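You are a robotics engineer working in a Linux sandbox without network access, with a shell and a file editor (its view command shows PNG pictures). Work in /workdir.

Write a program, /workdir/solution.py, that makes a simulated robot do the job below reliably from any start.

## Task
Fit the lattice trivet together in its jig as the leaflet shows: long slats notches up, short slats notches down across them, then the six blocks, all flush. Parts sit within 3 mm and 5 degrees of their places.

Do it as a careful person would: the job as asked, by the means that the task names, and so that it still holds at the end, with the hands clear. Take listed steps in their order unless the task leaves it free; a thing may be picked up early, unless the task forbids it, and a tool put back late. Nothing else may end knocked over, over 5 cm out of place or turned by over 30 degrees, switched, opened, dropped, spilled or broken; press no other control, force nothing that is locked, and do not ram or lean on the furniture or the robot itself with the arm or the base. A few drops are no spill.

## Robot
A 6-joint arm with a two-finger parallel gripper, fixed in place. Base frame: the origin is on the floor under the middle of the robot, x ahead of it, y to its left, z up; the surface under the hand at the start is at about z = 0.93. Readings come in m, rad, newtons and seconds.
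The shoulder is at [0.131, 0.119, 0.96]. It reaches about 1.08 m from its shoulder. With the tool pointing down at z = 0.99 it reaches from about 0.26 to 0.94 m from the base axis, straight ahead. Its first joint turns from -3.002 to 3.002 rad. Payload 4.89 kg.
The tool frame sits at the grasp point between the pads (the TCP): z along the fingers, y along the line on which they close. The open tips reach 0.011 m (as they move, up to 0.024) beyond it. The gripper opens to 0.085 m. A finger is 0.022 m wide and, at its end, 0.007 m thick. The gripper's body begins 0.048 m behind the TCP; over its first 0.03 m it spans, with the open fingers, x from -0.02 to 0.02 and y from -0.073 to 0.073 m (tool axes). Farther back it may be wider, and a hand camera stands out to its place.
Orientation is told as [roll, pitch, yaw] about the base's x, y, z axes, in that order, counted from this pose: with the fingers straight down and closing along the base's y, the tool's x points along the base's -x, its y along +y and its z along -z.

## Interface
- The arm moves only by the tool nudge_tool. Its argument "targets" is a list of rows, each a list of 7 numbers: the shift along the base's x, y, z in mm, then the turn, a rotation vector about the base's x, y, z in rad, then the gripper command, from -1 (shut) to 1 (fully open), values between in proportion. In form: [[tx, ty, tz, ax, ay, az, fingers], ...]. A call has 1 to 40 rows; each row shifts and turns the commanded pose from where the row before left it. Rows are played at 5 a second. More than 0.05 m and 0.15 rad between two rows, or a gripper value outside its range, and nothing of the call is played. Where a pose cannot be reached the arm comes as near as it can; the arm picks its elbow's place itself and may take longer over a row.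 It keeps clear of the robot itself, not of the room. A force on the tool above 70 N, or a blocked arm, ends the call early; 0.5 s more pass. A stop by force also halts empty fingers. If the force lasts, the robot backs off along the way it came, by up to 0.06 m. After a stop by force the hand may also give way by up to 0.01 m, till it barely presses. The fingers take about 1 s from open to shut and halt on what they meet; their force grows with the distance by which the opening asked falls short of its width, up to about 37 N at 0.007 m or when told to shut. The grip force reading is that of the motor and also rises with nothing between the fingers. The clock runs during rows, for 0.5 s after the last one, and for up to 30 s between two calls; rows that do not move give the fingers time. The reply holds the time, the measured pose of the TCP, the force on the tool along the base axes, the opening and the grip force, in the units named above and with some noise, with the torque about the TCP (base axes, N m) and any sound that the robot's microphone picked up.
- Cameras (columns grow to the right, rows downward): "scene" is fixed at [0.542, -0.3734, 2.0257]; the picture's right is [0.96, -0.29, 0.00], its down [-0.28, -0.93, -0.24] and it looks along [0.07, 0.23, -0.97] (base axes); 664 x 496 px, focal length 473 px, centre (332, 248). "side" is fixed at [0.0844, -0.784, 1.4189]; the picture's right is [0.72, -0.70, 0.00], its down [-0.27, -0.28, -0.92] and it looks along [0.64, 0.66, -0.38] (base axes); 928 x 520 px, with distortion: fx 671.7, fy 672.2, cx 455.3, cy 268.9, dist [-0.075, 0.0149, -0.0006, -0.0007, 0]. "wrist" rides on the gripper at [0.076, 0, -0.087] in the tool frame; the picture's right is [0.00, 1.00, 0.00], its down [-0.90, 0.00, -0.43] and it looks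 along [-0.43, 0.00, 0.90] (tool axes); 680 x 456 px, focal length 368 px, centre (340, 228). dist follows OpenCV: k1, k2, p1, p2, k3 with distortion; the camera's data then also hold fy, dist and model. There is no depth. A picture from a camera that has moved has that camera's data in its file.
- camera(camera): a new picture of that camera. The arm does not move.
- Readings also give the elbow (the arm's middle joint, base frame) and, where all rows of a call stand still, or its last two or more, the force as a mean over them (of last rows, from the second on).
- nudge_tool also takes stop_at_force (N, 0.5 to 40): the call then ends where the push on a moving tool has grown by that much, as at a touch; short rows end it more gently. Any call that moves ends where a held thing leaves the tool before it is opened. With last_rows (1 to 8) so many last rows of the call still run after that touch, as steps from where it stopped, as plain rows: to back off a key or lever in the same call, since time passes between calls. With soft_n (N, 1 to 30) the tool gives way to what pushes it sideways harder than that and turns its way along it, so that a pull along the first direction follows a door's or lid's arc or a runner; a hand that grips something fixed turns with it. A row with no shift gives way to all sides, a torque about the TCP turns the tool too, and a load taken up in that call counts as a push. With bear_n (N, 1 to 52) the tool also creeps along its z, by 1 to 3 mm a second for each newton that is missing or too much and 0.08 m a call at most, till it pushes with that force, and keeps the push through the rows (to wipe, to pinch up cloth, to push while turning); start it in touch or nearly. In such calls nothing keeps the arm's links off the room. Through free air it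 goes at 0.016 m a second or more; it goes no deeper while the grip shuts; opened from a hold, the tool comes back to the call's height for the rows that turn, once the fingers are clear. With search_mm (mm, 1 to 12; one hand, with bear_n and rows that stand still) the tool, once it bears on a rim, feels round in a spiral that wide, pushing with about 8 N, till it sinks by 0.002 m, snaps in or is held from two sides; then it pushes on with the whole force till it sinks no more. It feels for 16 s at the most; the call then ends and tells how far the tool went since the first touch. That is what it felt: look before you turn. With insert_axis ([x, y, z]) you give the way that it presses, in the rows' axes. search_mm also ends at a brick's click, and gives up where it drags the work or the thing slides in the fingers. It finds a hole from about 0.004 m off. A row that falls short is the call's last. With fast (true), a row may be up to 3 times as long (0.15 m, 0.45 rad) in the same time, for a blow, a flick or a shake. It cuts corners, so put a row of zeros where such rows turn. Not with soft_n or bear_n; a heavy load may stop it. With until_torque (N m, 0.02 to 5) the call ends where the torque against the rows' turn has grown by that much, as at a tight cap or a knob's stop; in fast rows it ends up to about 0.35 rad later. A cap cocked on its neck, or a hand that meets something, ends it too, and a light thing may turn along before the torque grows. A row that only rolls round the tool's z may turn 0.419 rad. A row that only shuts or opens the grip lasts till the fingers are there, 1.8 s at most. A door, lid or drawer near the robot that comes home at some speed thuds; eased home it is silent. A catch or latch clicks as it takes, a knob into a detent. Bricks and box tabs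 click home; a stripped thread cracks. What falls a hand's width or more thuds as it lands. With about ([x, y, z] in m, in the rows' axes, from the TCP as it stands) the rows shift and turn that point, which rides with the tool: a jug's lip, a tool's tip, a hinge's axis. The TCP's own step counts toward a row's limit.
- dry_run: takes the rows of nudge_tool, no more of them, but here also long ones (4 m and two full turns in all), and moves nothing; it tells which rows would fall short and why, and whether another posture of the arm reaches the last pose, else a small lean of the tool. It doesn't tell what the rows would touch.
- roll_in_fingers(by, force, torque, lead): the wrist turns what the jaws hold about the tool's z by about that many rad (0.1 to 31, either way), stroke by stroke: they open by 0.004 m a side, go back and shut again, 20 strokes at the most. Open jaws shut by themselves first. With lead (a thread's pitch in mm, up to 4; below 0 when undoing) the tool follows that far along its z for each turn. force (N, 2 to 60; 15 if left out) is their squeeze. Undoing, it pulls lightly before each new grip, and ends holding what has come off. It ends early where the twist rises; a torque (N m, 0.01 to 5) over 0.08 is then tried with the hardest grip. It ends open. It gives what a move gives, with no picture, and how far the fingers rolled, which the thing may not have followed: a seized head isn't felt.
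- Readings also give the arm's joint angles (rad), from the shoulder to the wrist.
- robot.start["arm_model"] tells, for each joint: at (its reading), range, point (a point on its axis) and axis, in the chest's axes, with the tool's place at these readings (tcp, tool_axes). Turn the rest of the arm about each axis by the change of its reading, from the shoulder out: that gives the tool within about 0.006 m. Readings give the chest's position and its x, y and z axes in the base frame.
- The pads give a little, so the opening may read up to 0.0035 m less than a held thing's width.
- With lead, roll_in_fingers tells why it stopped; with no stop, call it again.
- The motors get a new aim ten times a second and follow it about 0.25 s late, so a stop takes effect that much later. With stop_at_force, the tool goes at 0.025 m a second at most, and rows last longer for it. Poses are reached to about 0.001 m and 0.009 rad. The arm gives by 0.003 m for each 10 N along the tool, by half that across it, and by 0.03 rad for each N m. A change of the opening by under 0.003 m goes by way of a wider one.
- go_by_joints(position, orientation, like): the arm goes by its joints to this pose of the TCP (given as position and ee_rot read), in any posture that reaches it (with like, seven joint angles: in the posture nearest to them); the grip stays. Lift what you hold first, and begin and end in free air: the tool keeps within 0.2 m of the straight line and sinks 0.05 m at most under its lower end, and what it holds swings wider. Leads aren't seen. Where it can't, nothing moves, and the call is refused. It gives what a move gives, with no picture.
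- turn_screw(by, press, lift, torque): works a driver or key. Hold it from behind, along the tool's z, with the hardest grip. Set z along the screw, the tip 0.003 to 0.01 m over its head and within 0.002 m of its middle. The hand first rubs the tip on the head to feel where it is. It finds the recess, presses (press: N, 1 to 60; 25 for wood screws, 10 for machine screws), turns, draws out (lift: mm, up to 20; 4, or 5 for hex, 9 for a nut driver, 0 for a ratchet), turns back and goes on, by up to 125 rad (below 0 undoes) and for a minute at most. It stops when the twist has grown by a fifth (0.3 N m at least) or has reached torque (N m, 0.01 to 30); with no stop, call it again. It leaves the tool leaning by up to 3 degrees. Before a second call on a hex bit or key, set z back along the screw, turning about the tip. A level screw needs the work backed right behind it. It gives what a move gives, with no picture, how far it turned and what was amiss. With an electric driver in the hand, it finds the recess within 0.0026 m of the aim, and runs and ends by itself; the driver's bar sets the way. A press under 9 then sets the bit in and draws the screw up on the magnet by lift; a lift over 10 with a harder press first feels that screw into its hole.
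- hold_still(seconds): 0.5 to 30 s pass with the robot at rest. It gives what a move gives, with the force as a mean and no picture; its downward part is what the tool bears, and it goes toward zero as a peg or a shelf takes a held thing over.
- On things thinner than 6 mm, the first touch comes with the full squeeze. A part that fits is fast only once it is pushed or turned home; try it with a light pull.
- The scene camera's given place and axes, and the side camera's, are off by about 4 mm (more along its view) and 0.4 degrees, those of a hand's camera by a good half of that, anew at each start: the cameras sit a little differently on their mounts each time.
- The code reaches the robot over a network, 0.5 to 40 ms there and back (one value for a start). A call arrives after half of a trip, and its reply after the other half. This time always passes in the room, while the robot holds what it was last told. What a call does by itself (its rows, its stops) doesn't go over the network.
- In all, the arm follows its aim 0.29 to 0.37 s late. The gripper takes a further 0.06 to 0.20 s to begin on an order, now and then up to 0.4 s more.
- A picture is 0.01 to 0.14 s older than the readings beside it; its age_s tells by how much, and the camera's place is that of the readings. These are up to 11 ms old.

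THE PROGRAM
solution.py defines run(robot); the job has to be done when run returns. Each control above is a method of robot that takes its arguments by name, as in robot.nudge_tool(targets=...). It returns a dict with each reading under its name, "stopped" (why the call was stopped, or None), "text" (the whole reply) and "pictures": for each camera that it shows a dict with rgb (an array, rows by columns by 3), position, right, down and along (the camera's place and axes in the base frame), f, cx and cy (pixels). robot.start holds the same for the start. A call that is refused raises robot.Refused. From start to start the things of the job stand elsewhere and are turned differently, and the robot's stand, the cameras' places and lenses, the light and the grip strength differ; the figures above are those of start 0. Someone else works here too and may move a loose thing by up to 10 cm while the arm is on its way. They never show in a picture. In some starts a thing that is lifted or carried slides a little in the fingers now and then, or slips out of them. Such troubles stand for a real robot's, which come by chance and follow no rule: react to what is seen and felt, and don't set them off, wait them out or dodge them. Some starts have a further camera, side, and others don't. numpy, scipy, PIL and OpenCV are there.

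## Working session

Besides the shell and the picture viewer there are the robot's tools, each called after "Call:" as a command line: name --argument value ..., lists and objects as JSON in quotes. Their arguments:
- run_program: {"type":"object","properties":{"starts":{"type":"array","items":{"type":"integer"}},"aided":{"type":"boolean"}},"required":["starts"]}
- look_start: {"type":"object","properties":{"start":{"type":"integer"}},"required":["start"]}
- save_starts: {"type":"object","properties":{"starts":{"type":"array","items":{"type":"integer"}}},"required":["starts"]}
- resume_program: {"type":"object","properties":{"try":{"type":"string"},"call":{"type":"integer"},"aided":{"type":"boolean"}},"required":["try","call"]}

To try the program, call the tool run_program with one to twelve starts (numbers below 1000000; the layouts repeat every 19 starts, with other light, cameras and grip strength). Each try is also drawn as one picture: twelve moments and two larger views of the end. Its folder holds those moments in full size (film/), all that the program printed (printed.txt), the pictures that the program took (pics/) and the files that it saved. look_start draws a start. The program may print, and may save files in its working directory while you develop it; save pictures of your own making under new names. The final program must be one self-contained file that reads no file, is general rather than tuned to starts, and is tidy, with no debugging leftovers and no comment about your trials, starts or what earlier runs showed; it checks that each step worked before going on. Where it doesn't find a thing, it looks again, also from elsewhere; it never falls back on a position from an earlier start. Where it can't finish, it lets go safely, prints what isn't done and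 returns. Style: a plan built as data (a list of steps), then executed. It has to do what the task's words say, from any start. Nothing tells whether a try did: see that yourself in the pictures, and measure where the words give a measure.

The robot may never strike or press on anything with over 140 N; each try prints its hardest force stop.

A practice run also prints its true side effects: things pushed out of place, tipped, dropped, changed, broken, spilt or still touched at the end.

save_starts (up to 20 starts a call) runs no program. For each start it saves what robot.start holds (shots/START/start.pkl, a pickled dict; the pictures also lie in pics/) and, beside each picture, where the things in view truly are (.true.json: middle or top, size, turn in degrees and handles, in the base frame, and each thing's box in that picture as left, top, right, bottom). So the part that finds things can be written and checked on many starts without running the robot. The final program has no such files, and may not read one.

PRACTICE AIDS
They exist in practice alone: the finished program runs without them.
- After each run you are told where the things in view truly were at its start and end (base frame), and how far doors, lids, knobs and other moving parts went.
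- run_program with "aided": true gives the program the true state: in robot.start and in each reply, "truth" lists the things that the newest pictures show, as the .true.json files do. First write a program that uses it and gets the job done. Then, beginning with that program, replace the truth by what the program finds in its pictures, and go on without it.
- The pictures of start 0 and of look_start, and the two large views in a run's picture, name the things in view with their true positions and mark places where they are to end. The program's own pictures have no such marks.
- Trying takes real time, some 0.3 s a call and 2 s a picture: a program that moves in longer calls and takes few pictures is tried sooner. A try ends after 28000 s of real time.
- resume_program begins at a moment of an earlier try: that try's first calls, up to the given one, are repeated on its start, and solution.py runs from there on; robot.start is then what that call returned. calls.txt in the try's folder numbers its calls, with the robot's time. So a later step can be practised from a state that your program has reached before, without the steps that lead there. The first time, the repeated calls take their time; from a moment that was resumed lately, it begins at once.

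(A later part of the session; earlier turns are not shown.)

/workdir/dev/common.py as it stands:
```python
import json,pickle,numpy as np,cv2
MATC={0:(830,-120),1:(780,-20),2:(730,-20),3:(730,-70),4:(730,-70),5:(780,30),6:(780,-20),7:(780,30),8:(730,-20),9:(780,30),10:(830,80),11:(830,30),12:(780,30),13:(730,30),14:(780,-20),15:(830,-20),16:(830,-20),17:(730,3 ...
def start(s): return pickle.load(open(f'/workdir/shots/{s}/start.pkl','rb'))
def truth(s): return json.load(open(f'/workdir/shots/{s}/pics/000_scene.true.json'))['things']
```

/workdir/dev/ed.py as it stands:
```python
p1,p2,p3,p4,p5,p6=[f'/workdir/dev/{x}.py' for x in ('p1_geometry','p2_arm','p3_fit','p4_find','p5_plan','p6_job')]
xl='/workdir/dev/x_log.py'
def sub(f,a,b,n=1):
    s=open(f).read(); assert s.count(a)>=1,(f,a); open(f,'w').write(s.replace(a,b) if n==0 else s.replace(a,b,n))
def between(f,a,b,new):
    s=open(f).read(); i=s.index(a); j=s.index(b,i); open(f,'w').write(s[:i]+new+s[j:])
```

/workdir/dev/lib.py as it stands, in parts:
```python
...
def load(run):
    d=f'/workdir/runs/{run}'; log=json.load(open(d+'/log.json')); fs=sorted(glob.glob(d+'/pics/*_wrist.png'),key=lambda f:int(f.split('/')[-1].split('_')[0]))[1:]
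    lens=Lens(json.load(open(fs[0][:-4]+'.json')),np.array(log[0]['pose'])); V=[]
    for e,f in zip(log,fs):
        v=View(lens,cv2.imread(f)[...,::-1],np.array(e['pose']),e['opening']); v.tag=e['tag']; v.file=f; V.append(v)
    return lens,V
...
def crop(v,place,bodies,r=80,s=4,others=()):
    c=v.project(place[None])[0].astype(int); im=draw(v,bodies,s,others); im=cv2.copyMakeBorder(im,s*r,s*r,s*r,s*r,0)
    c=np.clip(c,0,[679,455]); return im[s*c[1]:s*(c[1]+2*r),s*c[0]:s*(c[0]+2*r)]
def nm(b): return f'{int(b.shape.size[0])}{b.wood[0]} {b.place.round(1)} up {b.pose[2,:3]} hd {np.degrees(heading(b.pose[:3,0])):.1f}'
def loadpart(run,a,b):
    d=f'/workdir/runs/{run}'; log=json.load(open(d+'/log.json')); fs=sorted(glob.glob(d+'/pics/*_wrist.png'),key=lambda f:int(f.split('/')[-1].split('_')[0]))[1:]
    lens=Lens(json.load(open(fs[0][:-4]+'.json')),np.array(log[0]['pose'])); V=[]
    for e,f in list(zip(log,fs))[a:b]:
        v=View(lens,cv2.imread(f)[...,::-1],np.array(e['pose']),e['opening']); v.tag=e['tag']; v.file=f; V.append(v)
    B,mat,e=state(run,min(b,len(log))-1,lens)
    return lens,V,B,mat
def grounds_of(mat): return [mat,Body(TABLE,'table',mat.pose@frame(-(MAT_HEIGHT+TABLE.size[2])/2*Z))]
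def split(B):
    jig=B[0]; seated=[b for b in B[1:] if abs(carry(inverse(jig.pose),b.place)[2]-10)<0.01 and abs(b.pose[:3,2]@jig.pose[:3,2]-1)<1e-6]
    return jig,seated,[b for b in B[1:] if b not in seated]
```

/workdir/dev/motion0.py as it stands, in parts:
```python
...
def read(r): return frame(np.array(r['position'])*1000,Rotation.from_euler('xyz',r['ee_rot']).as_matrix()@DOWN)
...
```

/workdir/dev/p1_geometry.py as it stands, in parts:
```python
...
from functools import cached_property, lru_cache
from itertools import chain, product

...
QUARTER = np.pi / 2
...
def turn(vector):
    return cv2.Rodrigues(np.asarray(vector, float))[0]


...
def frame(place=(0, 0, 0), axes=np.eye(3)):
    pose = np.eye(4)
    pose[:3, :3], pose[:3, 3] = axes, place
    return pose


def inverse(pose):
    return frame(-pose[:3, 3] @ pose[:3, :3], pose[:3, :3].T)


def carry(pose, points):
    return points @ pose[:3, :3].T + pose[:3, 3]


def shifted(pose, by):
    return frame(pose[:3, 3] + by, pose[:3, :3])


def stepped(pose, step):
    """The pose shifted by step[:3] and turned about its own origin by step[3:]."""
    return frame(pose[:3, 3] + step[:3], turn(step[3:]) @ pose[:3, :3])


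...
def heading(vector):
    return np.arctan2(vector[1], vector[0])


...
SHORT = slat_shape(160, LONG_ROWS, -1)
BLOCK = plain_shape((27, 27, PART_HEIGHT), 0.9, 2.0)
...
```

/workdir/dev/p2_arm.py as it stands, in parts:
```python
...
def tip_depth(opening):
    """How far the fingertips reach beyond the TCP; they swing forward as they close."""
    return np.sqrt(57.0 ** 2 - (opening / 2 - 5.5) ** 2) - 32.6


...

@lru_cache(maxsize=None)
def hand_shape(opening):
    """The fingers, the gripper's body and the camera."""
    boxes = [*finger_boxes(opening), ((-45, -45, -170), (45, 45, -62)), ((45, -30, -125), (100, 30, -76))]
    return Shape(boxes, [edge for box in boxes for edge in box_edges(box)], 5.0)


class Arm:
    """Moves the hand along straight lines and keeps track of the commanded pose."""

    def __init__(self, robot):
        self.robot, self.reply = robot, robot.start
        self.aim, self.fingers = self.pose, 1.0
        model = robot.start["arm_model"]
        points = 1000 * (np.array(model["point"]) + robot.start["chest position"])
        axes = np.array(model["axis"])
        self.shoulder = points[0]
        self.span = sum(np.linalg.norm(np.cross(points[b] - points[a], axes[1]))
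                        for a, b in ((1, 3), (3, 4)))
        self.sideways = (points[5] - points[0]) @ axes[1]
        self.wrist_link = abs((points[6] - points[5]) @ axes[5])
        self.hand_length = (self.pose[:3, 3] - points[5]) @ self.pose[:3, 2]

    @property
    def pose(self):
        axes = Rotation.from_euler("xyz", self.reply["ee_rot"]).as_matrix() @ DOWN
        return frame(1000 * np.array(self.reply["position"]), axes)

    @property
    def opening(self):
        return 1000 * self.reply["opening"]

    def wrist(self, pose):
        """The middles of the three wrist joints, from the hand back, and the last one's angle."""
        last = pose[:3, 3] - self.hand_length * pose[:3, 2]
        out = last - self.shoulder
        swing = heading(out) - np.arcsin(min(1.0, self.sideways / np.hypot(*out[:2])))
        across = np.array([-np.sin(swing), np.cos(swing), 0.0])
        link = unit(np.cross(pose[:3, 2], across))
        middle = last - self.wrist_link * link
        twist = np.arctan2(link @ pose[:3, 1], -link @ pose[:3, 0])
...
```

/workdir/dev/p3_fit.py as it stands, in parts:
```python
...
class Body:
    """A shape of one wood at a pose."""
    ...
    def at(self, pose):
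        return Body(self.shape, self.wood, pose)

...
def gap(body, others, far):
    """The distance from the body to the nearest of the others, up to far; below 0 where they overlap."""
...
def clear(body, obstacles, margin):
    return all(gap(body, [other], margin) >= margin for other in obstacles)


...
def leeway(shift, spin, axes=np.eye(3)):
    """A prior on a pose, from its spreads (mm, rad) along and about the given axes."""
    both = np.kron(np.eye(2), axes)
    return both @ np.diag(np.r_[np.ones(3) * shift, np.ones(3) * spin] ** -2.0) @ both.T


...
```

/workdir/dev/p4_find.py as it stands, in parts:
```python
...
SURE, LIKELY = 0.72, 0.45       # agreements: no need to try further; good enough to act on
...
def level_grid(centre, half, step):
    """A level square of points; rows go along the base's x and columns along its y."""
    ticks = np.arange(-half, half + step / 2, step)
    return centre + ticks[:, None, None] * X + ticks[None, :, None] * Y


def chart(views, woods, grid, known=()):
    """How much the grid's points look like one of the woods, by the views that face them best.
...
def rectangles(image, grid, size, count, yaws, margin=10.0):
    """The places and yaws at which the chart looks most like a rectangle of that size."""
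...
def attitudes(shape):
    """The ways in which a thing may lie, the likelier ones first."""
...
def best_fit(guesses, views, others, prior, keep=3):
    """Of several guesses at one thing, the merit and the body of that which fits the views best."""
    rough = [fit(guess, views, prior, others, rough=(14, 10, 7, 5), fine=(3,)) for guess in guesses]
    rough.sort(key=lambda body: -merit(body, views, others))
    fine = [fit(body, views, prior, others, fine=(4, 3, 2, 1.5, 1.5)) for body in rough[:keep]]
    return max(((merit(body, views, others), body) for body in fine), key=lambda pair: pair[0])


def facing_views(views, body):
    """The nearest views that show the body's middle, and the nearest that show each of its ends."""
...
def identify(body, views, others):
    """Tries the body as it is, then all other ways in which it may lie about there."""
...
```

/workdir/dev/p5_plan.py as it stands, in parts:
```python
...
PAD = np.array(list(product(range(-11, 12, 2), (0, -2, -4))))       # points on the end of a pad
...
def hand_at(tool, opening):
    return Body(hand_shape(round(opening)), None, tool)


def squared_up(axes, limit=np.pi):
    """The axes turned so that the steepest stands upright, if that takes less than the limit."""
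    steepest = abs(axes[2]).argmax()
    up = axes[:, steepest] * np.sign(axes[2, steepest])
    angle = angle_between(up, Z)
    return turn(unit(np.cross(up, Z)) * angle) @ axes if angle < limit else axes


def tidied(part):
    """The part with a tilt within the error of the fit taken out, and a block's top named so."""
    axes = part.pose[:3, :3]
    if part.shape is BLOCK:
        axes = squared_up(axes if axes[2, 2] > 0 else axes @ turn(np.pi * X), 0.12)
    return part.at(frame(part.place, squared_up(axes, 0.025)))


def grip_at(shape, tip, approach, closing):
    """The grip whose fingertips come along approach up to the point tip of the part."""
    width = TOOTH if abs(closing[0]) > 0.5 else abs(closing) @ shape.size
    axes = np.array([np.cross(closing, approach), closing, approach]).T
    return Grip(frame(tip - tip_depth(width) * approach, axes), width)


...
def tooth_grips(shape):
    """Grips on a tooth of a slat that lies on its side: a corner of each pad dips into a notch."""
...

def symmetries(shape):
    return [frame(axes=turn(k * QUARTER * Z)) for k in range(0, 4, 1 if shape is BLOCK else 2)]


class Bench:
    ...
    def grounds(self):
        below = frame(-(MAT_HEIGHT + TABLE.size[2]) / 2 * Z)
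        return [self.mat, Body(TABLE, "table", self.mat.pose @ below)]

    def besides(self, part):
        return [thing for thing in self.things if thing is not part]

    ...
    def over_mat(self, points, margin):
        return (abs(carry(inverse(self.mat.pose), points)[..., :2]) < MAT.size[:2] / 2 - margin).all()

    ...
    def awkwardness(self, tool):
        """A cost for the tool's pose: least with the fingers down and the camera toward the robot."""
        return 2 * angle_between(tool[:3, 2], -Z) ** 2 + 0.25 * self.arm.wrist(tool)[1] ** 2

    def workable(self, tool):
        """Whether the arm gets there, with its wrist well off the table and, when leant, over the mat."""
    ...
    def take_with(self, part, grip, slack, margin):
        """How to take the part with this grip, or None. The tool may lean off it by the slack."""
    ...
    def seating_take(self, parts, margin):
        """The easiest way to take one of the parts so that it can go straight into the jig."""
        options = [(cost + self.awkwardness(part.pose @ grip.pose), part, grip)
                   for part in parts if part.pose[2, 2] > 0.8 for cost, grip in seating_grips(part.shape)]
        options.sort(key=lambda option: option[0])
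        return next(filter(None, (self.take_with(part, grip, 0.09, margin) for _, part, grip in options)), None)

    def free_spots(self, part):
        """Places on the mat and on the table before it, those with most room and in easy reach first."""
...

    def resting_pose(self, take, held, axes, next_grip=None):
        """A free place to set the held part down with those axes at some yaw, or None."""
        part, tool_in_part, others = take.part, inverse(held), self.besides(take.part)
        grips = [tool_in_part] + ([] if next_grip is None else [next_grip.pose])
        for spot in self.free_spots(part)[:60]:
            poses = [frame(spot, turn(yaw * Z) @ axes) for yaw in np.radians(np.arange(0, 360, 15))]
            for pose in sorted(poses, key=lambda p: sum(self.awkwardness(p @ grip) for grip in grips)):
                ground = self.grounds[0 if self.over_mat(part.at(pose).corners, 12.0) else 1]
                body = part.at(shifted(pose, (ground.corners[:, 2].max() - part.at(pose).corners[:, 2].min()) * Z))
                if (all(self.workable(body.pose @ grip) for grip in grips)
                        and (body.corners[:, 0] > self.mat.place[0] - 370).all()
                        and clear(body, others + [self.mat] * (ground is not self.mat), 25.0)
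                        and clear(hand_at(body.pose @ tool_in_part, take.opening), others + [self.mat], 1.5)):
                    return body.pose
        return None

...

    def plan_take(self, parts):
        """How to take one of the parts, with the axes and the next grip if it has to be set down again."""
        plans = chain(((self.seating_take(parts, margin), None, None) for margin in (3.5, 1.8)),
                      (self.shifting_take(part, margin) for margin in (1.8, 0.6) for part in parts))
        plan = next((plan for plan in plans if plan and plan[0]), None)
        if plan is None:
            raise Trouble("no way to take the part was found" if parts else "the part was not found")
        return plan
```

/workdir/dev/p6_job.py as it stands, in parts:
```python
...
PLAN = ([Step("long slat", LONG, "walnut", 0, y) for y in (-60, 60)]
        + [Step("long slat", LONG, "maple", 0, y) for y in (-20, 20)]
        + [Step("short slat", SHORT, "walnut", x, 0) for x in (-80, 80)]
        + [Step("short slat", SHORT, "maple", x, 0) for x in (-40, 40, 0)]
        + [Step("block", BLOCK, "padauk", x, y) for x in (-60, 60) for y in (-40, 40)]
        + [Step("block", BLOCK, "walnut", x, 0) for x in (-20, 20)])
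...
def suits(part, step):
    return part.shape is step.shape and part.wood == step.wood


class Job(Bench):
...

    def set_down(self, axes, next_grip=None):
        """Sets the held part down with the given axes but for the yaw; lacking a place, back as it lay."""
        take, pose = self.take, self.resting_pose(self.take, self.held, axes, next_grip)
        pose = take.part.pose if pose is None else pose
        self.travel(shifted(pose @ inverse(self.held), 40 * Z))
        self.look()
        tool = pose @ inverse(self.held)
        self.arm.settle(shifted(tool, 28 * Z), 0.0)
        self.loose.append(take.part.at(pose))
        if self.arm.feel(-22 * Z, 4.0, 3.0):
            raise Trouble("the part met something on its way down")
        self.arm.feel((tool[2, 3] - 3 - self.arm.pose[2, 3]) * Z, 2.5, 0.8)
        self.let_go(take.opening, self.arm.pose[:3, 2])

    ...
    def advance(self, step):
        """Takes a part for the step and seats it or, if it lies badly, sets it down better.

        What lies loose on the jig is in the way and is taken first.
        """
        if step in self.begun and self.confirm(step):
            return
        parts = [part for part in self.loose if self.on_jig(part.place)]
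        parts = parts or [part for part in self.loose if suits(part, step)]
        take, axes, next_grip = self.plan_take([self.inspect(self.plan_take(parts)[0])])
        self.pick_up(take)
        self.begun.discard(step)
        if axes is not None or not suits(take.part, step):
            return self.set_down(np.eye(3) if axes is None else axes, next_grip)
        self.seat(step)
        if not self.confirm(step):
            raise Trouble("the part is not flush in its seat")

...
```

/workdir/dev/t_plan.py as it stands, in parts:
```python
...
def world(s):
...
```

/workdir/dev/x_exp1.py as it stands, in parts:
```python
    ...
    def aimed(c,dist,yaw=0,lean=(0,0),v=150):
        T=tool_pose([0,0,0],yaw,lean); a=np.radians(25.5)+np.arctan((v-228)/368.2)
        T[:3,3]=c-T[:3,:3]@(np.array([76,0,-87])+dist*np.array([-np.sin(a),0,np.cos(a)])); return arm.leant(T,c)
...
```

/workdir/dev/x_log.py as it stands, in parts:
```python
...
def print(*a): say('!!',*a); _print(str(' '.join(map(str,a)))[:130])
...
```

```bash
cd /workdir; for s in 12 0; do echo == $s; grep -n "" runs/015_start$s/dev.txt | sed -n '/walnut block at (20, 0) t/,$p' | cut -c1-220 | grep -v "feel" | head -42; done
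```

```text
== 12
225:== walnut block at (20, 0) t 2674 pic 334
226:!! walnut block at (20, 0): the part was not found
227:survey 352 jig 236j [780.2  29.7 964.8] up [0. 0. 1.] 90.03 loose 0 seated 14 mount [-2.74  2.29 -1.43  0.05 -0.01 -0.13] on jig []
228:== walnut block at (20, 0) t 2733 pic 352
229:!! walnut block at (20, 0): the part was not found
230:survey 370 jig 236j [780.2  29.7 964.8] up [0. 0. 1.] 90.03 loose 0 seated 14 mount [-2.74  2.29 -1.43  0.05 -0.01 -0.13] on jig []
231:== walnut block at (20, 0) t 2808 pic 370
232:!! walnut block at (20, 0): the part was not found
233:survey 388 jig 236j [780.2  29.7 964.8] up [0. 0. 1.] 90.03 loose 1 seated 14 mount [-2.74  2.29 -1.43  0.05 -0.01 -0.13] on jig ['27w [739.7  50.2 990.1] up [0.65 0.76 0.03]']
234:== walnut block at (20, 0) t 2879 pic 388
235: seen 27w [740.4  50.  990.4] up [0.77 0.64 0.06] moved [ 0.7 -0.2  0.3]
236: take [ 736   50 1015] yaw -17 lean [  0 -11] w 20.0 38.0 grip [21. 12.  0.]
237:  held 390 0.86 [ 1.09 -0.05  0.77  4.48] 20.3
238:  touch 2.5 [573 332 968] yaw 11 lean [-5 25] [1.2, -0.2, 0.7] stopped in row 11: the force on the tool changed by as much 
239: set down 27w [559.6 329.7 943.1] up [ 1. -0.  0.] [ 591  336 1006] yaw 11 lean [-5 25]
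240:== walnut block at (20, 0) t 2940 pic 391
241: seen 27w [563.5 330.  942.8] up [1. 0. 0.] moved [ 3.9  0.3 -0.4]
242: take [567 312 957] yaw -78 lean [51 11] w 27.0 45.0 grip [ 14.   0. -18.]
243:  held 393 0.54 [-0.17  0.    0.01  0.32] 26.7
244:  touch 2.5 [545 325 957] yaw 15 lean [ 10 -36] [0.0, -0.2, 0.3] stopped in row 10: the force on the tool changed by as much 
245: set down 27w [559.6 329.7 939.6] up [ 0.  0. -1.] [520 319 990] yaw 15 lean [ 10 -36]
246:== walnut block at (20, 0) t 2990 pic 394
247: seen 27w [558.5 329.1 939.6] up [0. 0. 1.] moved [-1.1 -0.6 -0.1]
248: take [558 329 963] yaw 15 lean [0 0] w 27.0 45.0 grip [ 0.  0. 24.]
249: DROP over [20.  3. 67.]
250:!! walnut block at (20, 0): dropped on purpose
251:  colour 27p [820.1  89.7 974.8] up [0. 0. 1.] 0.49
252:survey 414 jig 236j [780.2  29.7 964.8] up [0. 0. 1.] 90.03 loose 0 seated 13 mount [-2.74  2.29 -1.43  0.05 -0.01 -0.13] on jig []
253:== padauk block at (60, -40) t 3080 pic 414
254:  colour 27p [820.1  89.7 974.8] up [0. 0. 1.] 0.48
255:!! padauk block at (60, -40): the part was not found
256:survey 434 jig 236j [780.2  29.7 964.8] up [0. 0. 1.] 90.03 loose 0 seated 13 mount [-2.74  2.29 -1.43  0.05 -0.01 -0.13] on jig []
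257:== padauk block at (60, -40) t 3176 pic 434
258:  colour 27p [820.1  89.7 974.8] up [0. 0. 1.] 0.49
259:!! padauk block at (60, -40): the part was not found
260:survey 454 jig 236j [780.2  29.7 964.8] up [0. 0. 1.] 90.03 loose 0 seated 13 mount [-2.74  2.29 -1.43  0.05 -0.01 -0.13] on jig []
261:== padauk block at (60, -40) t 3265 pic 454
262:  colour 27p [820.1  89.7 974.8] up [0. 0. 1.] 0.48
263:!! padauk block at (60, -40): the part was not found
264:survey 474 jig 236j [780.2  29.7 964.8] up [0. 0. 1.] 90.03 loose 0 seated 13 mount [-2.74  2.29 -1.43  0.05 -0.01 -0.13] on jig []
265:== padauk block at (60, -40) t 3353 pic 474
266:  colour 27p [820.1  89.7 974.8] up [0. 0. 1.] 0.48
== 0
231:== walnut block at (20, 0) t 2732 pic 368
232: seen 27w [700.1  45.3 950.2] up [0. 0. 1.] moved [ 0.   0.1 -0.7]
233: take [700  45 974] yaw 28 lean [0 0] w 27.0 45.0 grip [ 0.  0. 24.]
234: DROP over [16. -1. 68.]
235:!! walnut block at (20, 0): dropped on purpose
236:survey 388 jig 236j [ 869.9 -122.8  965.1] up [ 0. -0.  1.] 10.11 loose 0 seated 14 mount [-1.31 -1.28  0.77  0.15  0.07  0.04] on jig []
237:== walnut block at (20, 0) t 2816 pic 388
238:  touch 4.0 [ 888 -123 1033] yaw 10 lean [0 0] [-0.4, 0.3, 0.9] stopped in row 7: the force on the tool changed by as much a
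239:  felt 24.1
240:  touch 4.0 [ 889 -118 1036] yaw 10 lean [0 0] [-0.4, -0.9, 1.0] stopped in row 6: the force on the tool changed by as much a
241:  felt 26.5
242:!! walnut block at (20, 0): the part was not found
243:survey 408 jig 236j [ 869.9 -122.8  965.1] up [ 0. -0.  1.] 10.11 loose 0 seated 14 mount [-1.31 -1.28  0.77  0.15  0.07  0.04] on jig []
244:== walnut block at (20, 0) t 2910 pic 408
245:  touch 4.0 [ 889 -118 1035] yaw 10 lean [0 0] [0.0, 0.4, -0.5] stopped in row 6: the force on the tool changed by as much a
246:  felt 26.0
247:  touch 4.0 [ 890 -120 1035] yaw 10 lean [0 0] [0.9, -0.4, 0.1] stopped in row 6: the force on the tool changed by as much a
248:  felt 26.1
249:!! walnut block at (20, 0): the part was not found
250:survey 428 jig 236j [ 869.9 -122.8  965.1] up [ 0. -0.  1.] 10.11 loose 0 seated 14 mount [-1.31 -1.28  0.77  0.15  0.07  0.04] on jig []
251:== walnut block at (20, 0) t 3005 pic 428
252:  touch 4.0 [ 887 -121 1035] yaw 10 lean [0 0] [-0.6, -0.2, 0.2] stopped in row 6: the force on the tool changed by as much a
253:  felt 25.7
254:  touch 4.0 [ 891 -119 1035] yaw 10 lean [0 0] [1.0, -0.4, 1.3] stopped in row 6: the force on the tool changed by as much a
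255:  felt 26.0
256:!! walnut block at (20, 0): the part was not found
257:survey 448 jig 236j [ 869.9 -122.8  965.1] up [ 0. -0.  1.] 10.11 loose 1 seated 14 mount [-1.31 -1.28  0.77  0.15  0.07  0.04] on jig ['27w [ 890.2 -117.6  990.3] up [-0.03 -0.62  0.78]']
258:== walnut block at (20, 0) t 3103 pic 448
259:  touch 4.0 [ 888 -120 1035] yaw 10 lean [0 0] [-0.6, -0.1, 2.6] stopped in row 7: the force on the tool changed by as much a
260:  felt 25.6
261:  touch 4.0 [ 889 -119 1035] yaw 10 lean [0 0] [-0.2, -1.2, 0.7] stopped in row 6: the force on the tool changed by as much a
262:  felt 26.1
263:!! walnut block at (20, 0): the part is no longer where it was seen
264:survey 470 jig 236j [ 869.9 -122.8  965.1] up [ 0. -0.  1.] 10.11 loose 1 seated 14 mount [-1.31 -1.28  0.77  0.15  0.07  0.04] on jig ['27w [ 890.1 -117.6  990.7] up [-0.04 -0.64  0.77]']
265:== walnut block at (20, 0) t 3206 pic 470
266:  touch 4.0 [ 888 -119 1035] yaw 10 lean [0 0] [-0.1, -0.6, 0.9] stopped in row 6: the force on the tool changed by as much a
267:  felt 26.1
268:  touch 4.0 [ 889 -119 1036] yaw 10 lean [0 0] [0.6, -0.1, -0.6] stopped in row 6: the force on the tool changed by as much a
269:  felt 26.2
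270:!! walnut block at (20, 0): the part is no longer where it was seen
271:survey 492 jig 236j [ 869.9 -122.8  965.1] up [ 0. -0.  1.] 10.11 loose 0 seated 14 mount [-1.31 -1.28  0.77  0.15  0.07  0.04] on jig []
272:== walnut block at (20, 0) t 3310 pic 492
```

```bash
cd /workdir && cat > dev/t_v.py <<'E'
import sys; sys.path.insert(0,'dev')
from lib import *
rows=[]
for run,i,wood,place in (('015_start12',334,'walnut',[740,50,990]),('015_start12',414,'walnut',[827,92,998]),('015_start0',388,'walnut',[890,-118,991])):
    lens,V,B,mat=loadpart(run,i-18,i); jig,seated,loose=split(B); known=[jig]+seated; place=np.array(place,float)
    row=[crop(V[k],place,[],r=50,s=3) for k in (-6,-4,-3,-1)]
    print(run,i,len(seated))
    for z in (12,30):
        grid=level_grid(jig.place+z*Z,150,3.0)
        image=chart(V,[wood],grid,known)
        row.append(cv2.cvtColor(cv2.resize((image*255).astype(np.uint8),(300,300),interpolation=0),8))
        for pose in rectangles(image,grid,BLOCK.size[:2],4,np.array([0.0,QUARTER])):
            t=time.time(); m,b=identify(Body(BLOCK,wood,pose),V,known+grounds_of(mat))
            print('  ',z,pose[:3,3].round(),round(m,2),nm(b),'gap',round(gap(b,known,4),1),round(time.time()-t,1))
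    rows.append(np.hstack(row))
cv2.imwrite('view/a.png',np.vstack(rows))
E
python3 dev/t_v.py
```

```text
015_start12 334 13
   12 [744.  51. 977.] 0.28 27w [743.6  52.5 976.9] up [0.14 0.5  0.85] hd 58.5 gap -5.1 1.4
   12 [ 723. -108.  977.] 0.61 27w [ 724.2 -119.8  950.2] up [ 0.   -0.03  1.  ] hd 109.9 gap 4.0 1.4
   30 [741.  51. 995.] 0.28 27w [742.7  49.7 990.5] up [ 0.03  0.99 -0.12] hd -20.2 gap -3.9 1.5
   30 [723. -99. 995.] 0.15 27w [ 724.  -112.8  967.2] up [-0.5   0.23  0.83] hd 108.3 gap 4.0 1.5
   30 [ 699. -108.  995.] 0.08 27w [ 701.2 -109.8  988.5] up [-0.49  0.34  0.8 ] hd 95.8 gap 4.0 1.4
   30 [780.   9. 995.] 0.41 27w [780.3  10.8 977.9] up [ 0.12 -0.07  0.99] hd 90.4 gap -1.7 1.5
015_start12 414 14
   12 [819.  90. 977.] 0.24 27w [816.9  87.6 974.8] up [0.31 0.46 0.83] hd 30.6 gap -8.7 1.5
   30 [813.  90. 995.] 0.24 27w [ 821.3   91.9 1000.1] up [ 0.15  0.99 -0.  ] hd -148.1 gap -0.1 1.5
015_start0 388 14
   12 [ 894. -117.  977.] 0.4 27w [ 888.  -116.4  991.8] up [-0.11 -0.63  0.77] hd 7.6 gap -2.0 1.5
   12 [1002. -168.  977.] 0.07 27w [1008.7 -169.9  978.7] up [-0.47  0.31  0.83] hd 82.6 gap -0.4 1.5
   30 [ 888. -117.  995.] 0.42 27w [ 889.1 -116.7  991. ] up [ 0.02 -0.69  0.72] hd 158.6 gap -2.5 1.6
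   30 [1008. -261.  995.] 0.15 27w [1013.6 -265.8 1000.5] up [-0.45 -0.03  0.89] hd -5.4 gap 4.0 1.5
   30 [1008. -219.  995.] 0.13 27w [1014.8 -218.4  999.7] up [ 0.22  0.97 -0.06] hd 0.4 gap 4.0 1.5
```

View /workdir/view/a.png

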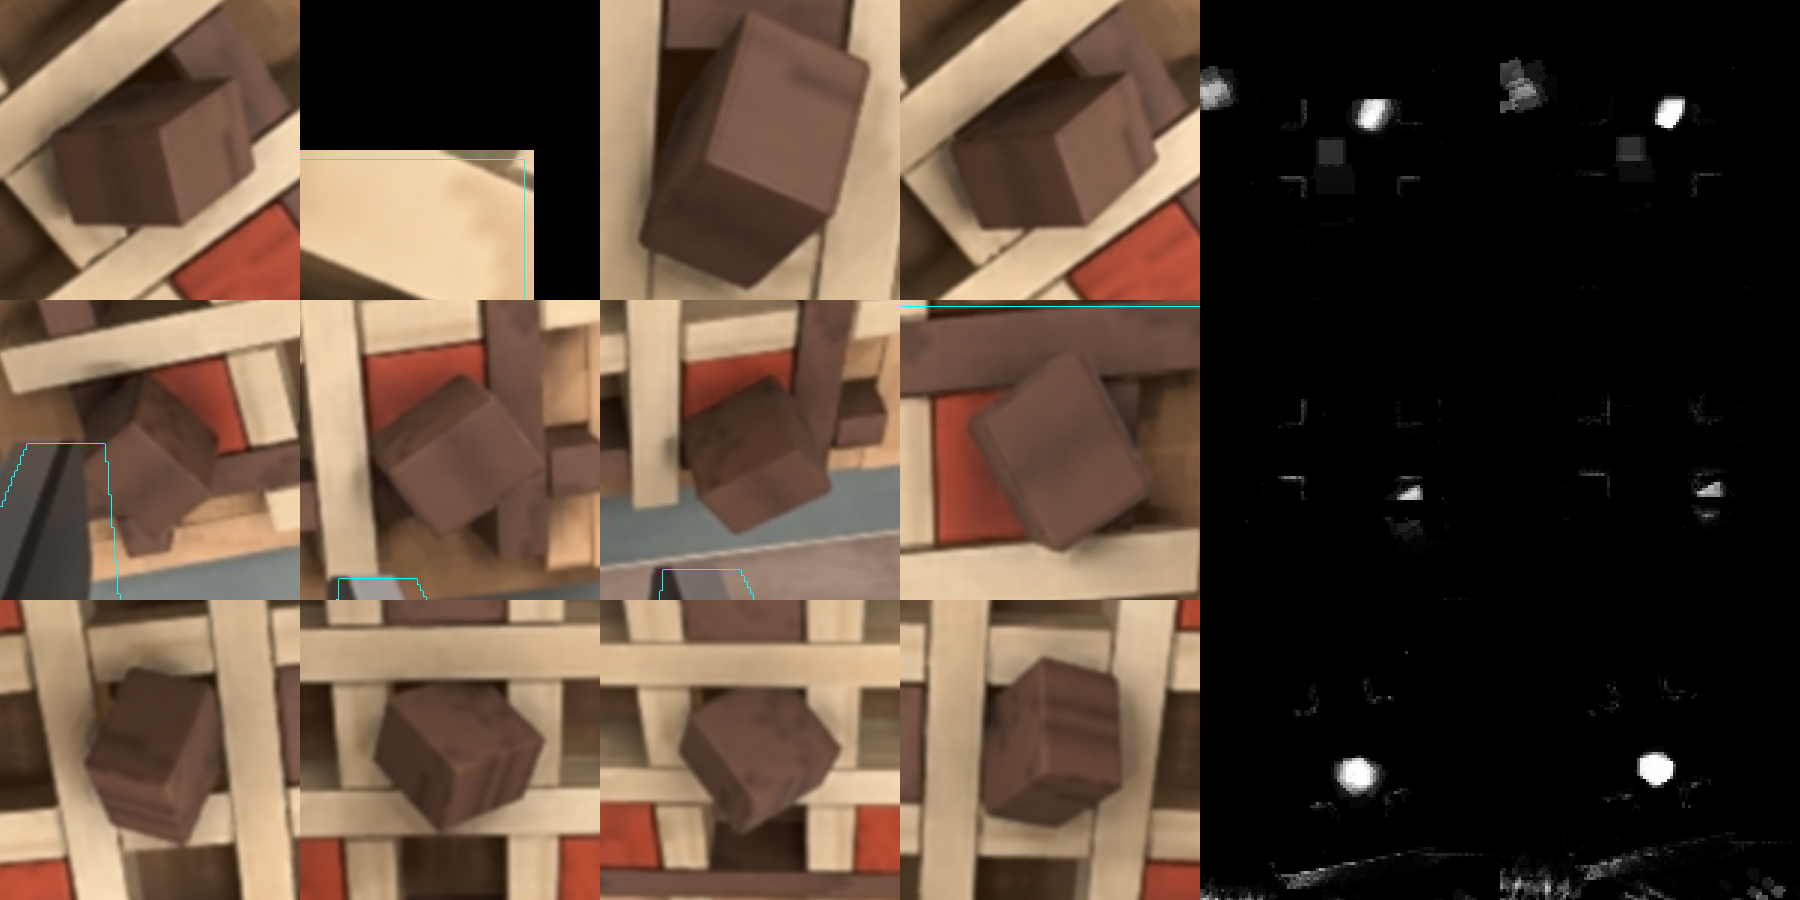

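```bash
cd /workdir && cat > /tmp/e.py <<'E'
import sys; sys.path.insert(0,'/workdir/dev')
from ed import *
between(p4,'    if shape is BLOCK:\n        yaws','    rolls =','''    if shape is BLOCK:
        yaws = [turn(a * Z) for a in np.radians(np.arange(0, 360, 30))]
        return [[yaw @ turn(tilt * X) @ spin for yaw in yaws[:count] for spin in yaws[:spins]]
                for tilt, count, spins in ((0, 3, 1), (QUARTER, 6, 1), (0.5, 12, 3), (1.0, 12, 3), (QUARTER, 6, 3))]
''')
between(p4,'def identify','def coincide','''def identify(body, views, others):
    """Tries the body as it is, then all other ways in which it may lie about there, then near the best."""
    views, best = facing_views(views, body), (0.0, body)
    level = frame(body.place, turn(heading(body.pose[:3, 0]) * Z))
    groups = [[level @ frame(axes=axes) for axes in group] for group in attitudes(body.shape)]
    groups[0].append(body.pose)
    jolts = np.diag(np.r_[6.0, 6.0, 6.0, 10 / np.maximum(*(np.roll(body.shape.size, k) for k in (1, 2)))])
    for poses in groups + [None] * 3:
        if not views or best[0] > SURE or poses is None and best[0] < 0.15:
            break
        poses = poses or [best[1].pose @ stepped(np.eye(4), jolt) for jolt in (*jolts, *-jolts)]
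        trial = best_fit([body.at(pose) for pose in poses], views, others, leeway(10.0, 0.2))
        best = max(best, trial, key=lambda pair: pair[0])
    return best


''')
E
python3 /tmp/e.py; python3 dev/t_v.py
```

```text
015_start12 334 13
   12 [744.  51. 977.] 0.6 27w [740.3  49.5 990.4] up [0.73 0.69 0.04] hd 160.1 gap -1.3 8.5
   12 [ 723. -108.  977.] 0.59 27w [ 724.2 -119.8  950.2] up [0.02 0.03 1.  ] hd -70.2 gap 4.0 7.4
   30 [741.  51. 995.] 0.6 27w [740.3  49.5 990.4] up [ 0.69  0.72 -0.04] hd -24.6 gap -1.3 6.7
   30 [723. -99. 995.] 0.29 27w [ 724.2 -119.7  951.2] up [0.46 0.62 0.64] hd -82.4 gap 4.0 6.6
   30 [ 699. -108.  995.] 0.58 27w [ 724.1 -119.8  950.3] up [ 0.04 -0.02  1.  ] hd 19.9 gap 4.0 6.6
   30 [780.   9. 995.] 0.44 27w [780.8  10.8 978. ] up [ 0.12 -0.14  0.98] hd 90.7 gap -1.8 6.3
015_start12 414 14
   12 [819.  90. 977.] 0.8 27w [827.6  91.6 998. ] up [ 0.01  1.   -0.01] hd -59.8 gap -0.5 5.3
   30 [813.  90. 995.] 0.29 27w [ 825.3   90.5 1007.3] up [0.9  0.39 0.2 ] hd -146.4 gap 3.1 6.8
015_start0 388 14
   12 [ 894. -117.  977.] 0.78 27w [ 888.8 -117.1  991.1] up [0.65 0.7  0.29] hd -80.7 gap -1.0 4.0
   12 [1002. -168.  977.] 0.15 27w [1002.  -171.6  980.5] up [0.33 0.81 0.49] hd 110.9 gap 0.3 5.1
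   30 [ 888. -117.  995.] 0.78 27w [ 888.7 -117.1  991.1] up [0.66 0.7  0.29] hd -80.8 gap -1.0 4.2
   30 [1008. -261.  995.] 0.16 27w [1013.9 -265.4 1001.7] up [-0.02  0.86  0.51] hd -92.2 gap 4.0 6.7
   30 [1008. -219.  995.] 0.15 27w [1018.1 -222.   999.9] up [ 0.58  0.78 -0.22] hd 143.0 gap 4.0 4.8
```

```bash
cd /workdir && cat dev/t_plan.py && ls shots | head -30
```

```text
exec(open('/workdir/dev/lib.py').read())
from common import start
import pickle,os
class R: pass
def world(s):
    f=f'/tmp/world{s}.pkl'
    if not os.path.exists(f):
        lens,V=load(f'007_start{s}'); mat=mat_in_scene(start(s)['pictures']['scene']); lens.mat_tint=mat_tint(mat,V[:12])
        jig=search(JIG,'jig',1,V[:12],[level_grid(mat.place+[-100,-50,25],620,4.)],[],[],0.15)
        jig=jig[0]; calibrate(lens,[jig],V[:18],[8,6,4,3,2,1.5]); mat=fit_mat(mat,V[:12],[jig]); B=[jig]
        G=[mat,Body(TABLE,'table',mat.pose@frame(-(MAT_HEIGHT+40)/2*Z))]
        for shape,wood,n in ((LONG,'walnut',2),(LONG,'maple',2),(SHORT,'walnut',2),(SHORT,'maple',3),(BLOCK,'padauk',4),(BLOCK,'walnut',2)):
            B+=search(shape,wood,n,V[:18],[level_grid(mat.place+[-100,-50,11],620,3.)],B,G)
        pickle.dump((mat.pose,[(int(b.shape.size[0]),b.wood,b.pose) for b in B]),open(f,'wb'))
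    m,B=pickle.load(open(f,'rb')); B=[Body(SH[a],w,p) for a,w,p in B]
    r=R(); r.start=start(s); bench=Bench(Arm(r)); bench.mat=Body(MAT,'mat',m); bench.jig=B[0]; bench.loose=[tidied(b) for b in B[1:]]
    return bench
def show(t): 
    y,l=yaw_and_lean(t); return f'{t[:3,3].astype(int)} yaw {np.degrees(y):.0f} lean {np.degrees(l).astype(int)}'
def trial(b,part):
    i=b.loose.index(part); first=True
    for k in range(5):
        t0=time.time()
        try: t,axes,second=b.plan_take([part])
        except Trouble: print(nm(part),'   NO WAY',round(time.time()-t0,1)); break
        if axes is None:
            if t.opening-t.grip.width<18: print(nm(part),'tight',t.opening,t.grip.pose[:3,3])
            break
        if first: print(nm(part)); first=False
        p=b.resting_pose(t,inverse(t.grip.pose),axes,second)
        print('    take',show(t.tool),'w',t.grip.width,t.opening,t.grip.pose[:3,3].round(),'-> up',p[2,:3],show(p@t.grip.pose),round(time.time()-t0,1))
        part=b.loose[i]=tidied(part.at(p))
if __name__=='__main__':
  for s in map(int,sys.argv[1:]):
    t0=time.time(); b=world(s); print('==',s,len(b.loose),round(time.time()-t0,1))
    for part in list(b.loose): trial(b,part)
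0
1
10
11
12
13
14
15
16
17
18
2
3
4
5
6
7
8
9
```

```bash
cd /workdir && cat > dev/t_rand.py <<'E'
src=open('/workdir/dev/t_plan.py').read().split("if __name__")[0]; exec(src)
rng=np.random.default_rng(1)
def seat_of(b,step): return b.jig.pose@frame([step.x,step.y,10],turn(QUARTER*(step.shape is SHORT)*Z))
def drop(b,body):
    for _ in range(60):
        g=gap(body,b.things+b.grounds,15.0)
        if g<0.15: break
        body=body.at(shifted(body.pose,-g*Z))
    return body
def relax(b,body):
    for it in range(150):
        s=np.r_[rng.normal(0,1.5,2),0,rng.normal(0,4/body.shape.size.max(),3)]
        if body.shape is not BLOCK: s[3:]+=body.pose[:3,0]*rng.normal(0,0.15)
        n=drop(b,body.at(shifted(stepped(body.pose,s),8*Z)))
        if n.place[2]<body.place[2]-0.25*np.hypot(*s[:2]) and gap(n,b.things+b.grounds,1.0)>-0.2: body=n
    return body
def solve(b,part):
    b.loose.append(part); out=[]
    for k in range(5):
        try: t,axes,second=b.plan_take([part])
        except Trouble: out.append('NO WAY'); break
        if axes is None: out.append('seat'); break
        p=b.resting_pose(t,inverse(t.grip.pose),axes,second); out.append(f'w{t.grip.width:.0f}')
        part=b.loose[-1]=tidied(part.at(p))
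    else: out.append('LOOP')
    b.loose.pop(); return out
if __name__=='__main__':
  for s in map(int,sys.argv[2:]):
    for trial_ in range(int(sys.argv[1])):
        b=world(s); n=rng.integers(0,15)
        for step in PLAN[:n+1]:
            b.loose.remove(next(p for p in b.loose if suits(p,step)))
        b.seated={st:Body(st.shape,st.wood,seat_of(b,st)) for st in PLAN[:n]}; step=PLAN[n]
        if step.shape is BLOCK: R_=Rotation.random(random_state=rng.integers(1e9)).as_matrix()
        else: R_=seat_of(b,step)[:3,:3]@turn(rng.normal(0,0.4)*Z)@turn(rng.choice([0,0,1,-1,2])*QUARTER*X)
        body=drop(b,Body(step.shape,step.wood,frame(carry(b.jig.pose,np.r_[rng.uniform(-90,90,2),70]),R_)))
        body=tidied(relax(b,body)); t0=time.time(); out=solve(b,body)
        loc=inverse(b.jig.pose)@body.pose
        print(s,n,int(step.shape.size[0]),loc[:3,3].round(),'up',loc[2,:3],'hd',round(np.degrees(heading(loc[:3,0]))),out,round(time.time()-t0,1),flush=True)
        if out[-1]!='seat': pickle.dump((s,n,body.pose),open(f'/tmp/fail_{s}_{trial_}.pkl','wb'))
E
rm -f /tmp/fail_*; (OMP_NUM_THREADS=1 timeout 560 python3 dev/t_rand.py 22 0 8 > /tmp/r1.txt 2>&1 & OMP_NUM_THREADS=1 timeout 560 python3 dev/t_rand.py 22 3 18 > /tmp/r2.txt 2>&1; wait); cat /tmp/r1.txt /tmp/r2.txt | wc -l; grep -hv "'seat'" /tmp/r1.txt /tmp/r2.txt
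```

```text
88
3 5 160 [ 90. 107.   5.] up [-0.39 -0.83  0.39] hd 132 ['w20', 'w20', 'w20', 'w20', 'w20', 'LOOP'] 2.0
18 11 27 [-19.  90.  10.] up [-0. -0.  1.] hd 38 ['NO WAY'] 1.5
```

```bash
cd /workdir && cat > dev/t_rand2.py <<'E'
exec(open('/workdir/dev/t_rand.py').read().rsplit("if __name__",1)[0])
for f in sorted(glob.glob('/tmp/fail_*.pkl')):
    s,n,pose=pickle.load(open(f,'rb')); b=world(s)
    for step in PLAN[:n+1]: b.loose.remove(next(p for p in b.loose if suits(p,step)))
    b.seated={st:Body(st.shape,st.wood,seat_of(b,st)) for st in PLAN[:n]}; step=PLAN[n]
    part=Body(step.shape,step.wood,pose); b.loose.append(part); print('==',f); trial(b,part)
E
python3 dev/t_rand2.py; cat /tmp/r1.txt /tmp/r2.txt | awk '{print $3}' | sort | uniq -c; cat /tmp/r1.txt /tmp/r2.txt | grep -o "\['.*\]" | sort | uniq -c
```

```text
== /tmp/fail_18_13.pkl
27p [789.7 -38.7 975.4] up [-0. -0.  1.] hd 128.3    NO WAY 1.6
== /tmp/fail_3_21.pkl
160w [ 470.  -164.5  969.8] up [-0.39 -0.83  0.39] hd -56.6
    take [ 466 -175  986] yaw -62 lean [32 -9] w 20.0 38.0 [ -0. -20.   0.] -> up [-0. -1.  0.] [ 509 -280  955] yaw -92 lean [0 0] 1.1
    take [ 509 -280  955] yaw -92 lean [0 0] w 20.0 38.0 [ -0. -20.   0.] -> up [-0. -1.  0.] [ 509 -280  955] yaw -92 lean [0 0] 0.3
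    take [ 509 -280  955] yaw -92 lean [0 0] w 20.0 38.0 [ -0. -20.   0.] -> up [-0. -1.  0.] [ 509 -280  955] yaw -92 lean [0 0] 0.3
    take [ 509 -280  955] yaw -92 lean [0 0] w 20.0 38.0 [ -0. -20.   0.] -> up [-0. -1.  0.] [ 509 -280  955] yaw -92 lean [0 0] 0.3
    take [ 509 -280  955] yaw -92 lean [0 0] w 20.0 38.0 [ -0. -20.   0.] -> up [-0. -1.  0.] [ 509 -280  955] yaw -92 lean [0 0] 0.3
     46 160
     18 200
     24 27
      1 ['NO WAY']
     27 ['seat']
      2 ['w12', 'seat']
      8 ['w12', 'w12', 'seat']
     30 ['w20', 'w12', 'seat']
      1 ['w20', 'w20', 'w20', 'w20', 'w20', 'LOOP']
      3 ['w20', 'w27', 'seat']
     16 ['w27', 'seat']
```

```bash
cd /workdir && cp -r dev /tmp/dev_015 && cat > /tmp/e.py <<'E'
import sys; sys.path.insert(0,'/workdir/dev')
from ed import *
between(p5,'@lru_cache(maxsize=None)\ndef shifting_grips','def symmetries','''@lru_cache(maxsize=None)
def shifting_grips(shape):
    """All grips, each with its cost, with which a part can be moved or turned over."""
    grips = [] if shape is BLOCK else list(tooth_grips(shape))
    end = shape.size[0] / 2 - 12
    spots = (0, 10, -10) if shape is BLOCK else (0, 20, -20, 40, -40, 60, -60, end, -end)
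    for closing in np.vstack([np.eye(3), -np.eye(3)])[np.tile(shape.size, 2) < 40]:
        for angle, spot, depth in product(np.radians(np.arange(0, 360, 7.5)), spots, (4, 1, -0.5, -4, -8)):
            approach = turn(angle * closing) @ np.roll(closing, 1)
            across = np.cross(closing, approach)
            tip = spot * (across if shape is BLOCK else X) + depth * approach
            if (shape.size / 2 - abs(tip + PAD @ [across, approach])).min(1).max() > 5.0:
                cost = abs(spot) / shape.size[0] + (4 - depth) / 12
                grips.append((cost, grip_at(shape, tip, approach, closing)))
    return grips


def aims_of(shape, axes):
    """The attitudes that bring a part nearer to a seating grip, the better group first.

    A slat that can't be turned upright at once is stood on end, to be taken from another side.
    """
    if shape is BLOCK:
        return [[np.eye(3), turn(np.pi * X)]]
    return [[np.eye(3)]] + [[turn(QUARTER * Y), turn(-QUARTER * Y)]] * bool(abs(axes[2, 0]) < 0.5)


def turnings(shape, axes, aims):
    """The cost, the aim and the grip for each way to take a part with those axes and set it down as aimed."""
    for aim, (cost, grip) in product(aims, shifting_grips(shape)):
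        before, after = -axes[2] @ grip.pose[:3, 2], -aim[2] @ grip.pose[:3, 2]
        if min(before, after) > 0.54:
            height = aim[2] @ carry(grip.pose, tip_depth(grip.width) * Z)
            if height > abs(aim[2]) @ shape.size / 2 - 20:
                yield cost + 2 * np.arccos(min(after, 1.0)) ** 2, aim, grip


def off_ground(shape, axes, grip):
    """Whether the hand clears the ground on which the part rests with those axes."""
    probes = carry(frame(axes=axes) @ grip.pose, hand_shape(round(grip.width)).probes)
    return probes[:, 2].min() > 2.0 - abs(axes[2]) @ shape.size / 2


def next_grips(shape, axes):
    """The grip, and its twin, that would follow once a part rests with those axes; none if it is upright."""
    groups = aims_of(shape, axes)
    if all(aim[2] @ axes[2] < 0.8 for aim in groups[0]):
        for aims in groups:
            for _, aim, grip in sorted(turnings(shape, axes, aims), key=lambda option: option[0]):
                if (off_ground(shape, axes, grip) and off_ground(shape, aim, grip)
                        and clear(hand_at(grip.pose, grip.width + 6), [Body(shape, None, np.eye(4))], 0.6)):
                    return [grip.pose, grip.pose @ frame(axes=turn(np.pi * Z))]
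    return []


''')
between(p5,'    def resting_pose','@@@@' if False else '    def plan_take','''    def resting_pose(self, take, held, axes):
        """A free place to set the held part down with those axes at some yaw and take it again, or None."""
        part, grip, others = take.part, inverse(held), self.besides(take.part)
        pairs = [(grip, following) for following in next_grips(part.shape, axes) or [grip]]
        for spot in self.free_spots(part)[:60]:
            options = product([frame(spot, turn(yaw * Z) @ axes) for yaw in np.radians(range(0, 360, 15))], pairs)
            for pose, pair in sorted(options, key=lambda o: sum(self.awkwardness(o[0] @ g) for g in o[1])):
                corners = part.at(pose).corners
                ground = self.grounds[0 if self.over_mat(corners, 12.0) else 1]
                body = part.at(shifted(pose, (ground.corners[:, 2].max() - corners[:, 2].min()) * Z))
                if (all(self.workable(body.pose @ g) for g in pair)
                        and corners[:, 0].min() > self.mat.place[0] - 370
                        and clear(body, others + [self.mat] * (ground is not self.mat), 25.0)
                        and all(clear(hand_at(body.pose @ g, take.opening), others + [self.mat], 1.5)
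                                for g in pair)):
                    return body.pose
        return None

    def shifting_take(self, part, margin):
        """How to take the part, and the axes to set it down with, so that it gets nearer to a seating grip.

        If it can't be turned where it lies, it only moves to a better place.
        """
        shape, axes = part.shape, part.pose[:3, :3]
        for aims, slack in [(aims, 0.05) for aims in aims_of(shape, axes)] + [([squared_up(axes)], 0.3)]:
            options = sorted(turnings(shape, axes, aims),
                             key=lambda option: option[0] + self.awkwardness(part.pose @ option[2].pose))
            takes = ((self.take_with(part, grip, slack, margin), aim)
                     for _, aim, grip in options if off_ground(shape, aim, grip))
            for take, aim in islice((pair for pair in takes if pair[0]), 4):
                if self.resting_pose(take, inverse(take.grip.pose), aim) is not None:
                    return take, aim
        return None

''')
sub(p5,'''        """How to take one of the parts, with the axes and the next grip if it has to be set down again."""
        plans = chain(((self.seating_take(parts, margin), None, None) for''','''        """How to take one of the parts, with the axes that it gets if it has to be set down again."""
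        plans = chain(((self.seating_take(parts, margin), None) for''')
sub(p1,'import chain, product','import chain, islice, product')
sub(p6,'def set_down(self, axes, next_grip=None):','def set_down(self, axes):')
sub(p6,'self.held, axes, next_grip)','self.held, axes)')
sub(p6,'take, axes, next_grip = self','take, axes = self')
sub(p6,'if axes is None else axes, next_grip)','if axes is None else axes)')
for f in ('t_plan','t_rand'):
    sub(f'/workdir/dev/{f}.py','t,axes,second=','t,axes=',0); sub(f'/workdir/dev/{f}.py',',axes,second)',',axes)',0)
E
python3 /tmp/e.py; export OMP_NUM_THREADS=1; python3 dev/t_rand2.py; (python3 dev/t_plan.py 0 1 2 3 4 5 6 7 8 > /tmp/p1.txt 2>&1 & python3 dev/t_plan.py 9 10 11 12 13 14 15 16 17 18 > /tmp/p2.txt 2>&1; wait); cat /tmp/p1.txt /tmp/p2.txt | cut -c1-170
```

```text
== /tmp/fail_18_13.pkl
27p [789.7 -38.7 975.4] up [-0. -0.  1.] hd 128.3
    take [ 801  -26 1005] yaw 34 lean [-31  29] w 27.0 45.0 [ -0. -19.  27.] -> up [-0. -0.  1.] [ 647 -146  967] yaw -22 lean [19 48] 4.7
== /tmp/fail_3_21.pkl
160w [ 470.  -164.5  969.8] up [-0.39 -0.83  0.39] hd -56.6
    take [ 466 -175  986] yaw -62 lean [32 -9] w 20.0 38.0 [ -0. -20.   0.] -> up [-0. -1.  0.] [ 449 -280  955] yaw 13 lean [0 0] 1.9
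    take [ 524 -262  957] yaw 13 lean [-8 36] w 20.0 38.0 [ 77. -22.   0.] -> up [1. 0. 0.] [ 503 -258 1086] yaw -75 lean [-50 -13] 0.5
    take [ 527 -275 1023] yaw 15 lean [-13  50] w 12.0 30.0 [14.  0. 19.] -> up [0. 0. 1.] [ 472 -268  957] yaw -60 lean [-32 -18] 0.3
== 0 15 0.0
160m [ 838.8 -549.5  939.6] up [-0.   -0.05  1.  ] hd 40.0
    take [ 819 -559  959] yaw 40 lean [-7 -9] w 12.0 24.0 [-20.   0.  20.] -> up [ 0. -0.  1.] [ 536 -404  959] yaw -50 lean [0 0] 4.2
27p [ 906.  -399.4  949.8] up [-0. -0.  1.] hd 98.2
    take [ 900 -400  968] yaw 8 lean [  2 -14] w 27.0 45.0 [ 0.  5. 19.] -> up [0. 0. 1.] [ 544 -117  958] yaw -30 lean [ -7 -12] 0.6
27p [632.9 -54.8 943.3] up [0. 1. 0.] hd 86.4
    take [615 -53 960] yaw -4 lean [ -2 -44] w 27.0 33.0 [  0.  17. -17.] -> up [ 0.  0. -1.] [565  55 956] yaw -15 lean [11 43] 0.1
27p [649.6 -10.6 946.3] up [ 0.36 -0.3   0.88] hd 42.2 tight 39.0 [ 0.    0.   23.84]
== 1 15 0.0
27p [588.9 108.5 942.6] up [0. 1. 0.] hd 82.7
    take [566 111 965] yaw -7 lean [ -5 -44] w 27.0 33.0 [  0.  23. -23.] -> up [ 0.  0. -1.] [581 279 962] yaw -0 lean [ 0 44] 0.3
27p [599.  152.2 945.6] up [ 0.3  -0.33  0.9 ] hd 48.2 tight 39.0 [ 0.    0.   23.84]
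== 2 15 0.0
160m [ 756.8 -446.1  935. ] up [-0. -1. -0.] hd 146.9
    take [ 756 -446  958] yaw -33 lean [0 0] w 20.0 38.0 [  0. -23.   0.] -> up [-0. -1. -0.] [ 599 -200  969] yaw 102 lean [0 0] 1.1
    take [ 583 -124  968] yaw -78 lean [-36  -7] w 20.0 38.0 [-77. -22.  -0.] -> up [-1.  0.  0.] [ 619 -218 1097] yaw 30 lean [-26  45] 0.3
    take [ 590 -213 1034] yaw -60 lean [-45 -26] w 12.0 30.0 [-14.   0.  19.] -> up [0. 0. 1.] [ 599 -215  968] yaw 90 lean [-37   0] 0.1
27p [793.5  94.3 950.2] up [ 0. -0.  1.] hd 27.2 tight 39.0 [ 0.    0.   23.84]
== 3 15 0.0
27p [ 739.7 -471.1  939.1] up [-0. -0.  1.] hd 67.8 tight 35.0 [ 0.    0.   23.84]
Traceback (most recent call last):
  File "/workdir/dev/t_plan.py", line 35, in <module>
    t0=time.time(); b=world(s); print('==',s,len(b.loose),round(time.time()-t0,1))
                      ~~~~~^^^
  File "/workdir/dev/t_plan.py", line 8, in world
    lens,V=load(f'007_start{s}'); mat=mat_in_scene(start(s)['pictures']['scene']); lens.mat_tint=mat_tint(mat,V[:12])
           ~~~~^^^^^^^^^^^^^^^^^
  File "<string>", line 7, in load
FileNotFoundError: [Errno 2] No such file or directory: '/workdir/runs/007_start4/log.json'
Traceback (most recent call last):
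  File "/workdir/dev/t_plan.py", line 35, in <module>
    t0=time.time(); b=world(s); print('==',s,len(b.loose),round(time.time()-t0,1))
                      ~~~~~^^^
  File "/workdir/dev/t_plan.py", line 8, in world
    lens,V=load(f'007_start{s}'); mat=mat_in_scene(start(s)['pictures']['scene']); lens.mat_tint=mat_tint(mat,V[:12])
           ~~~~^^^^^^^^^^^^^^^^^
  File "<string>", line 7, in load
FileNotFoundError: [Errno 2] No such file or directory: '/workdir/runs/007_start9/log.json'
```

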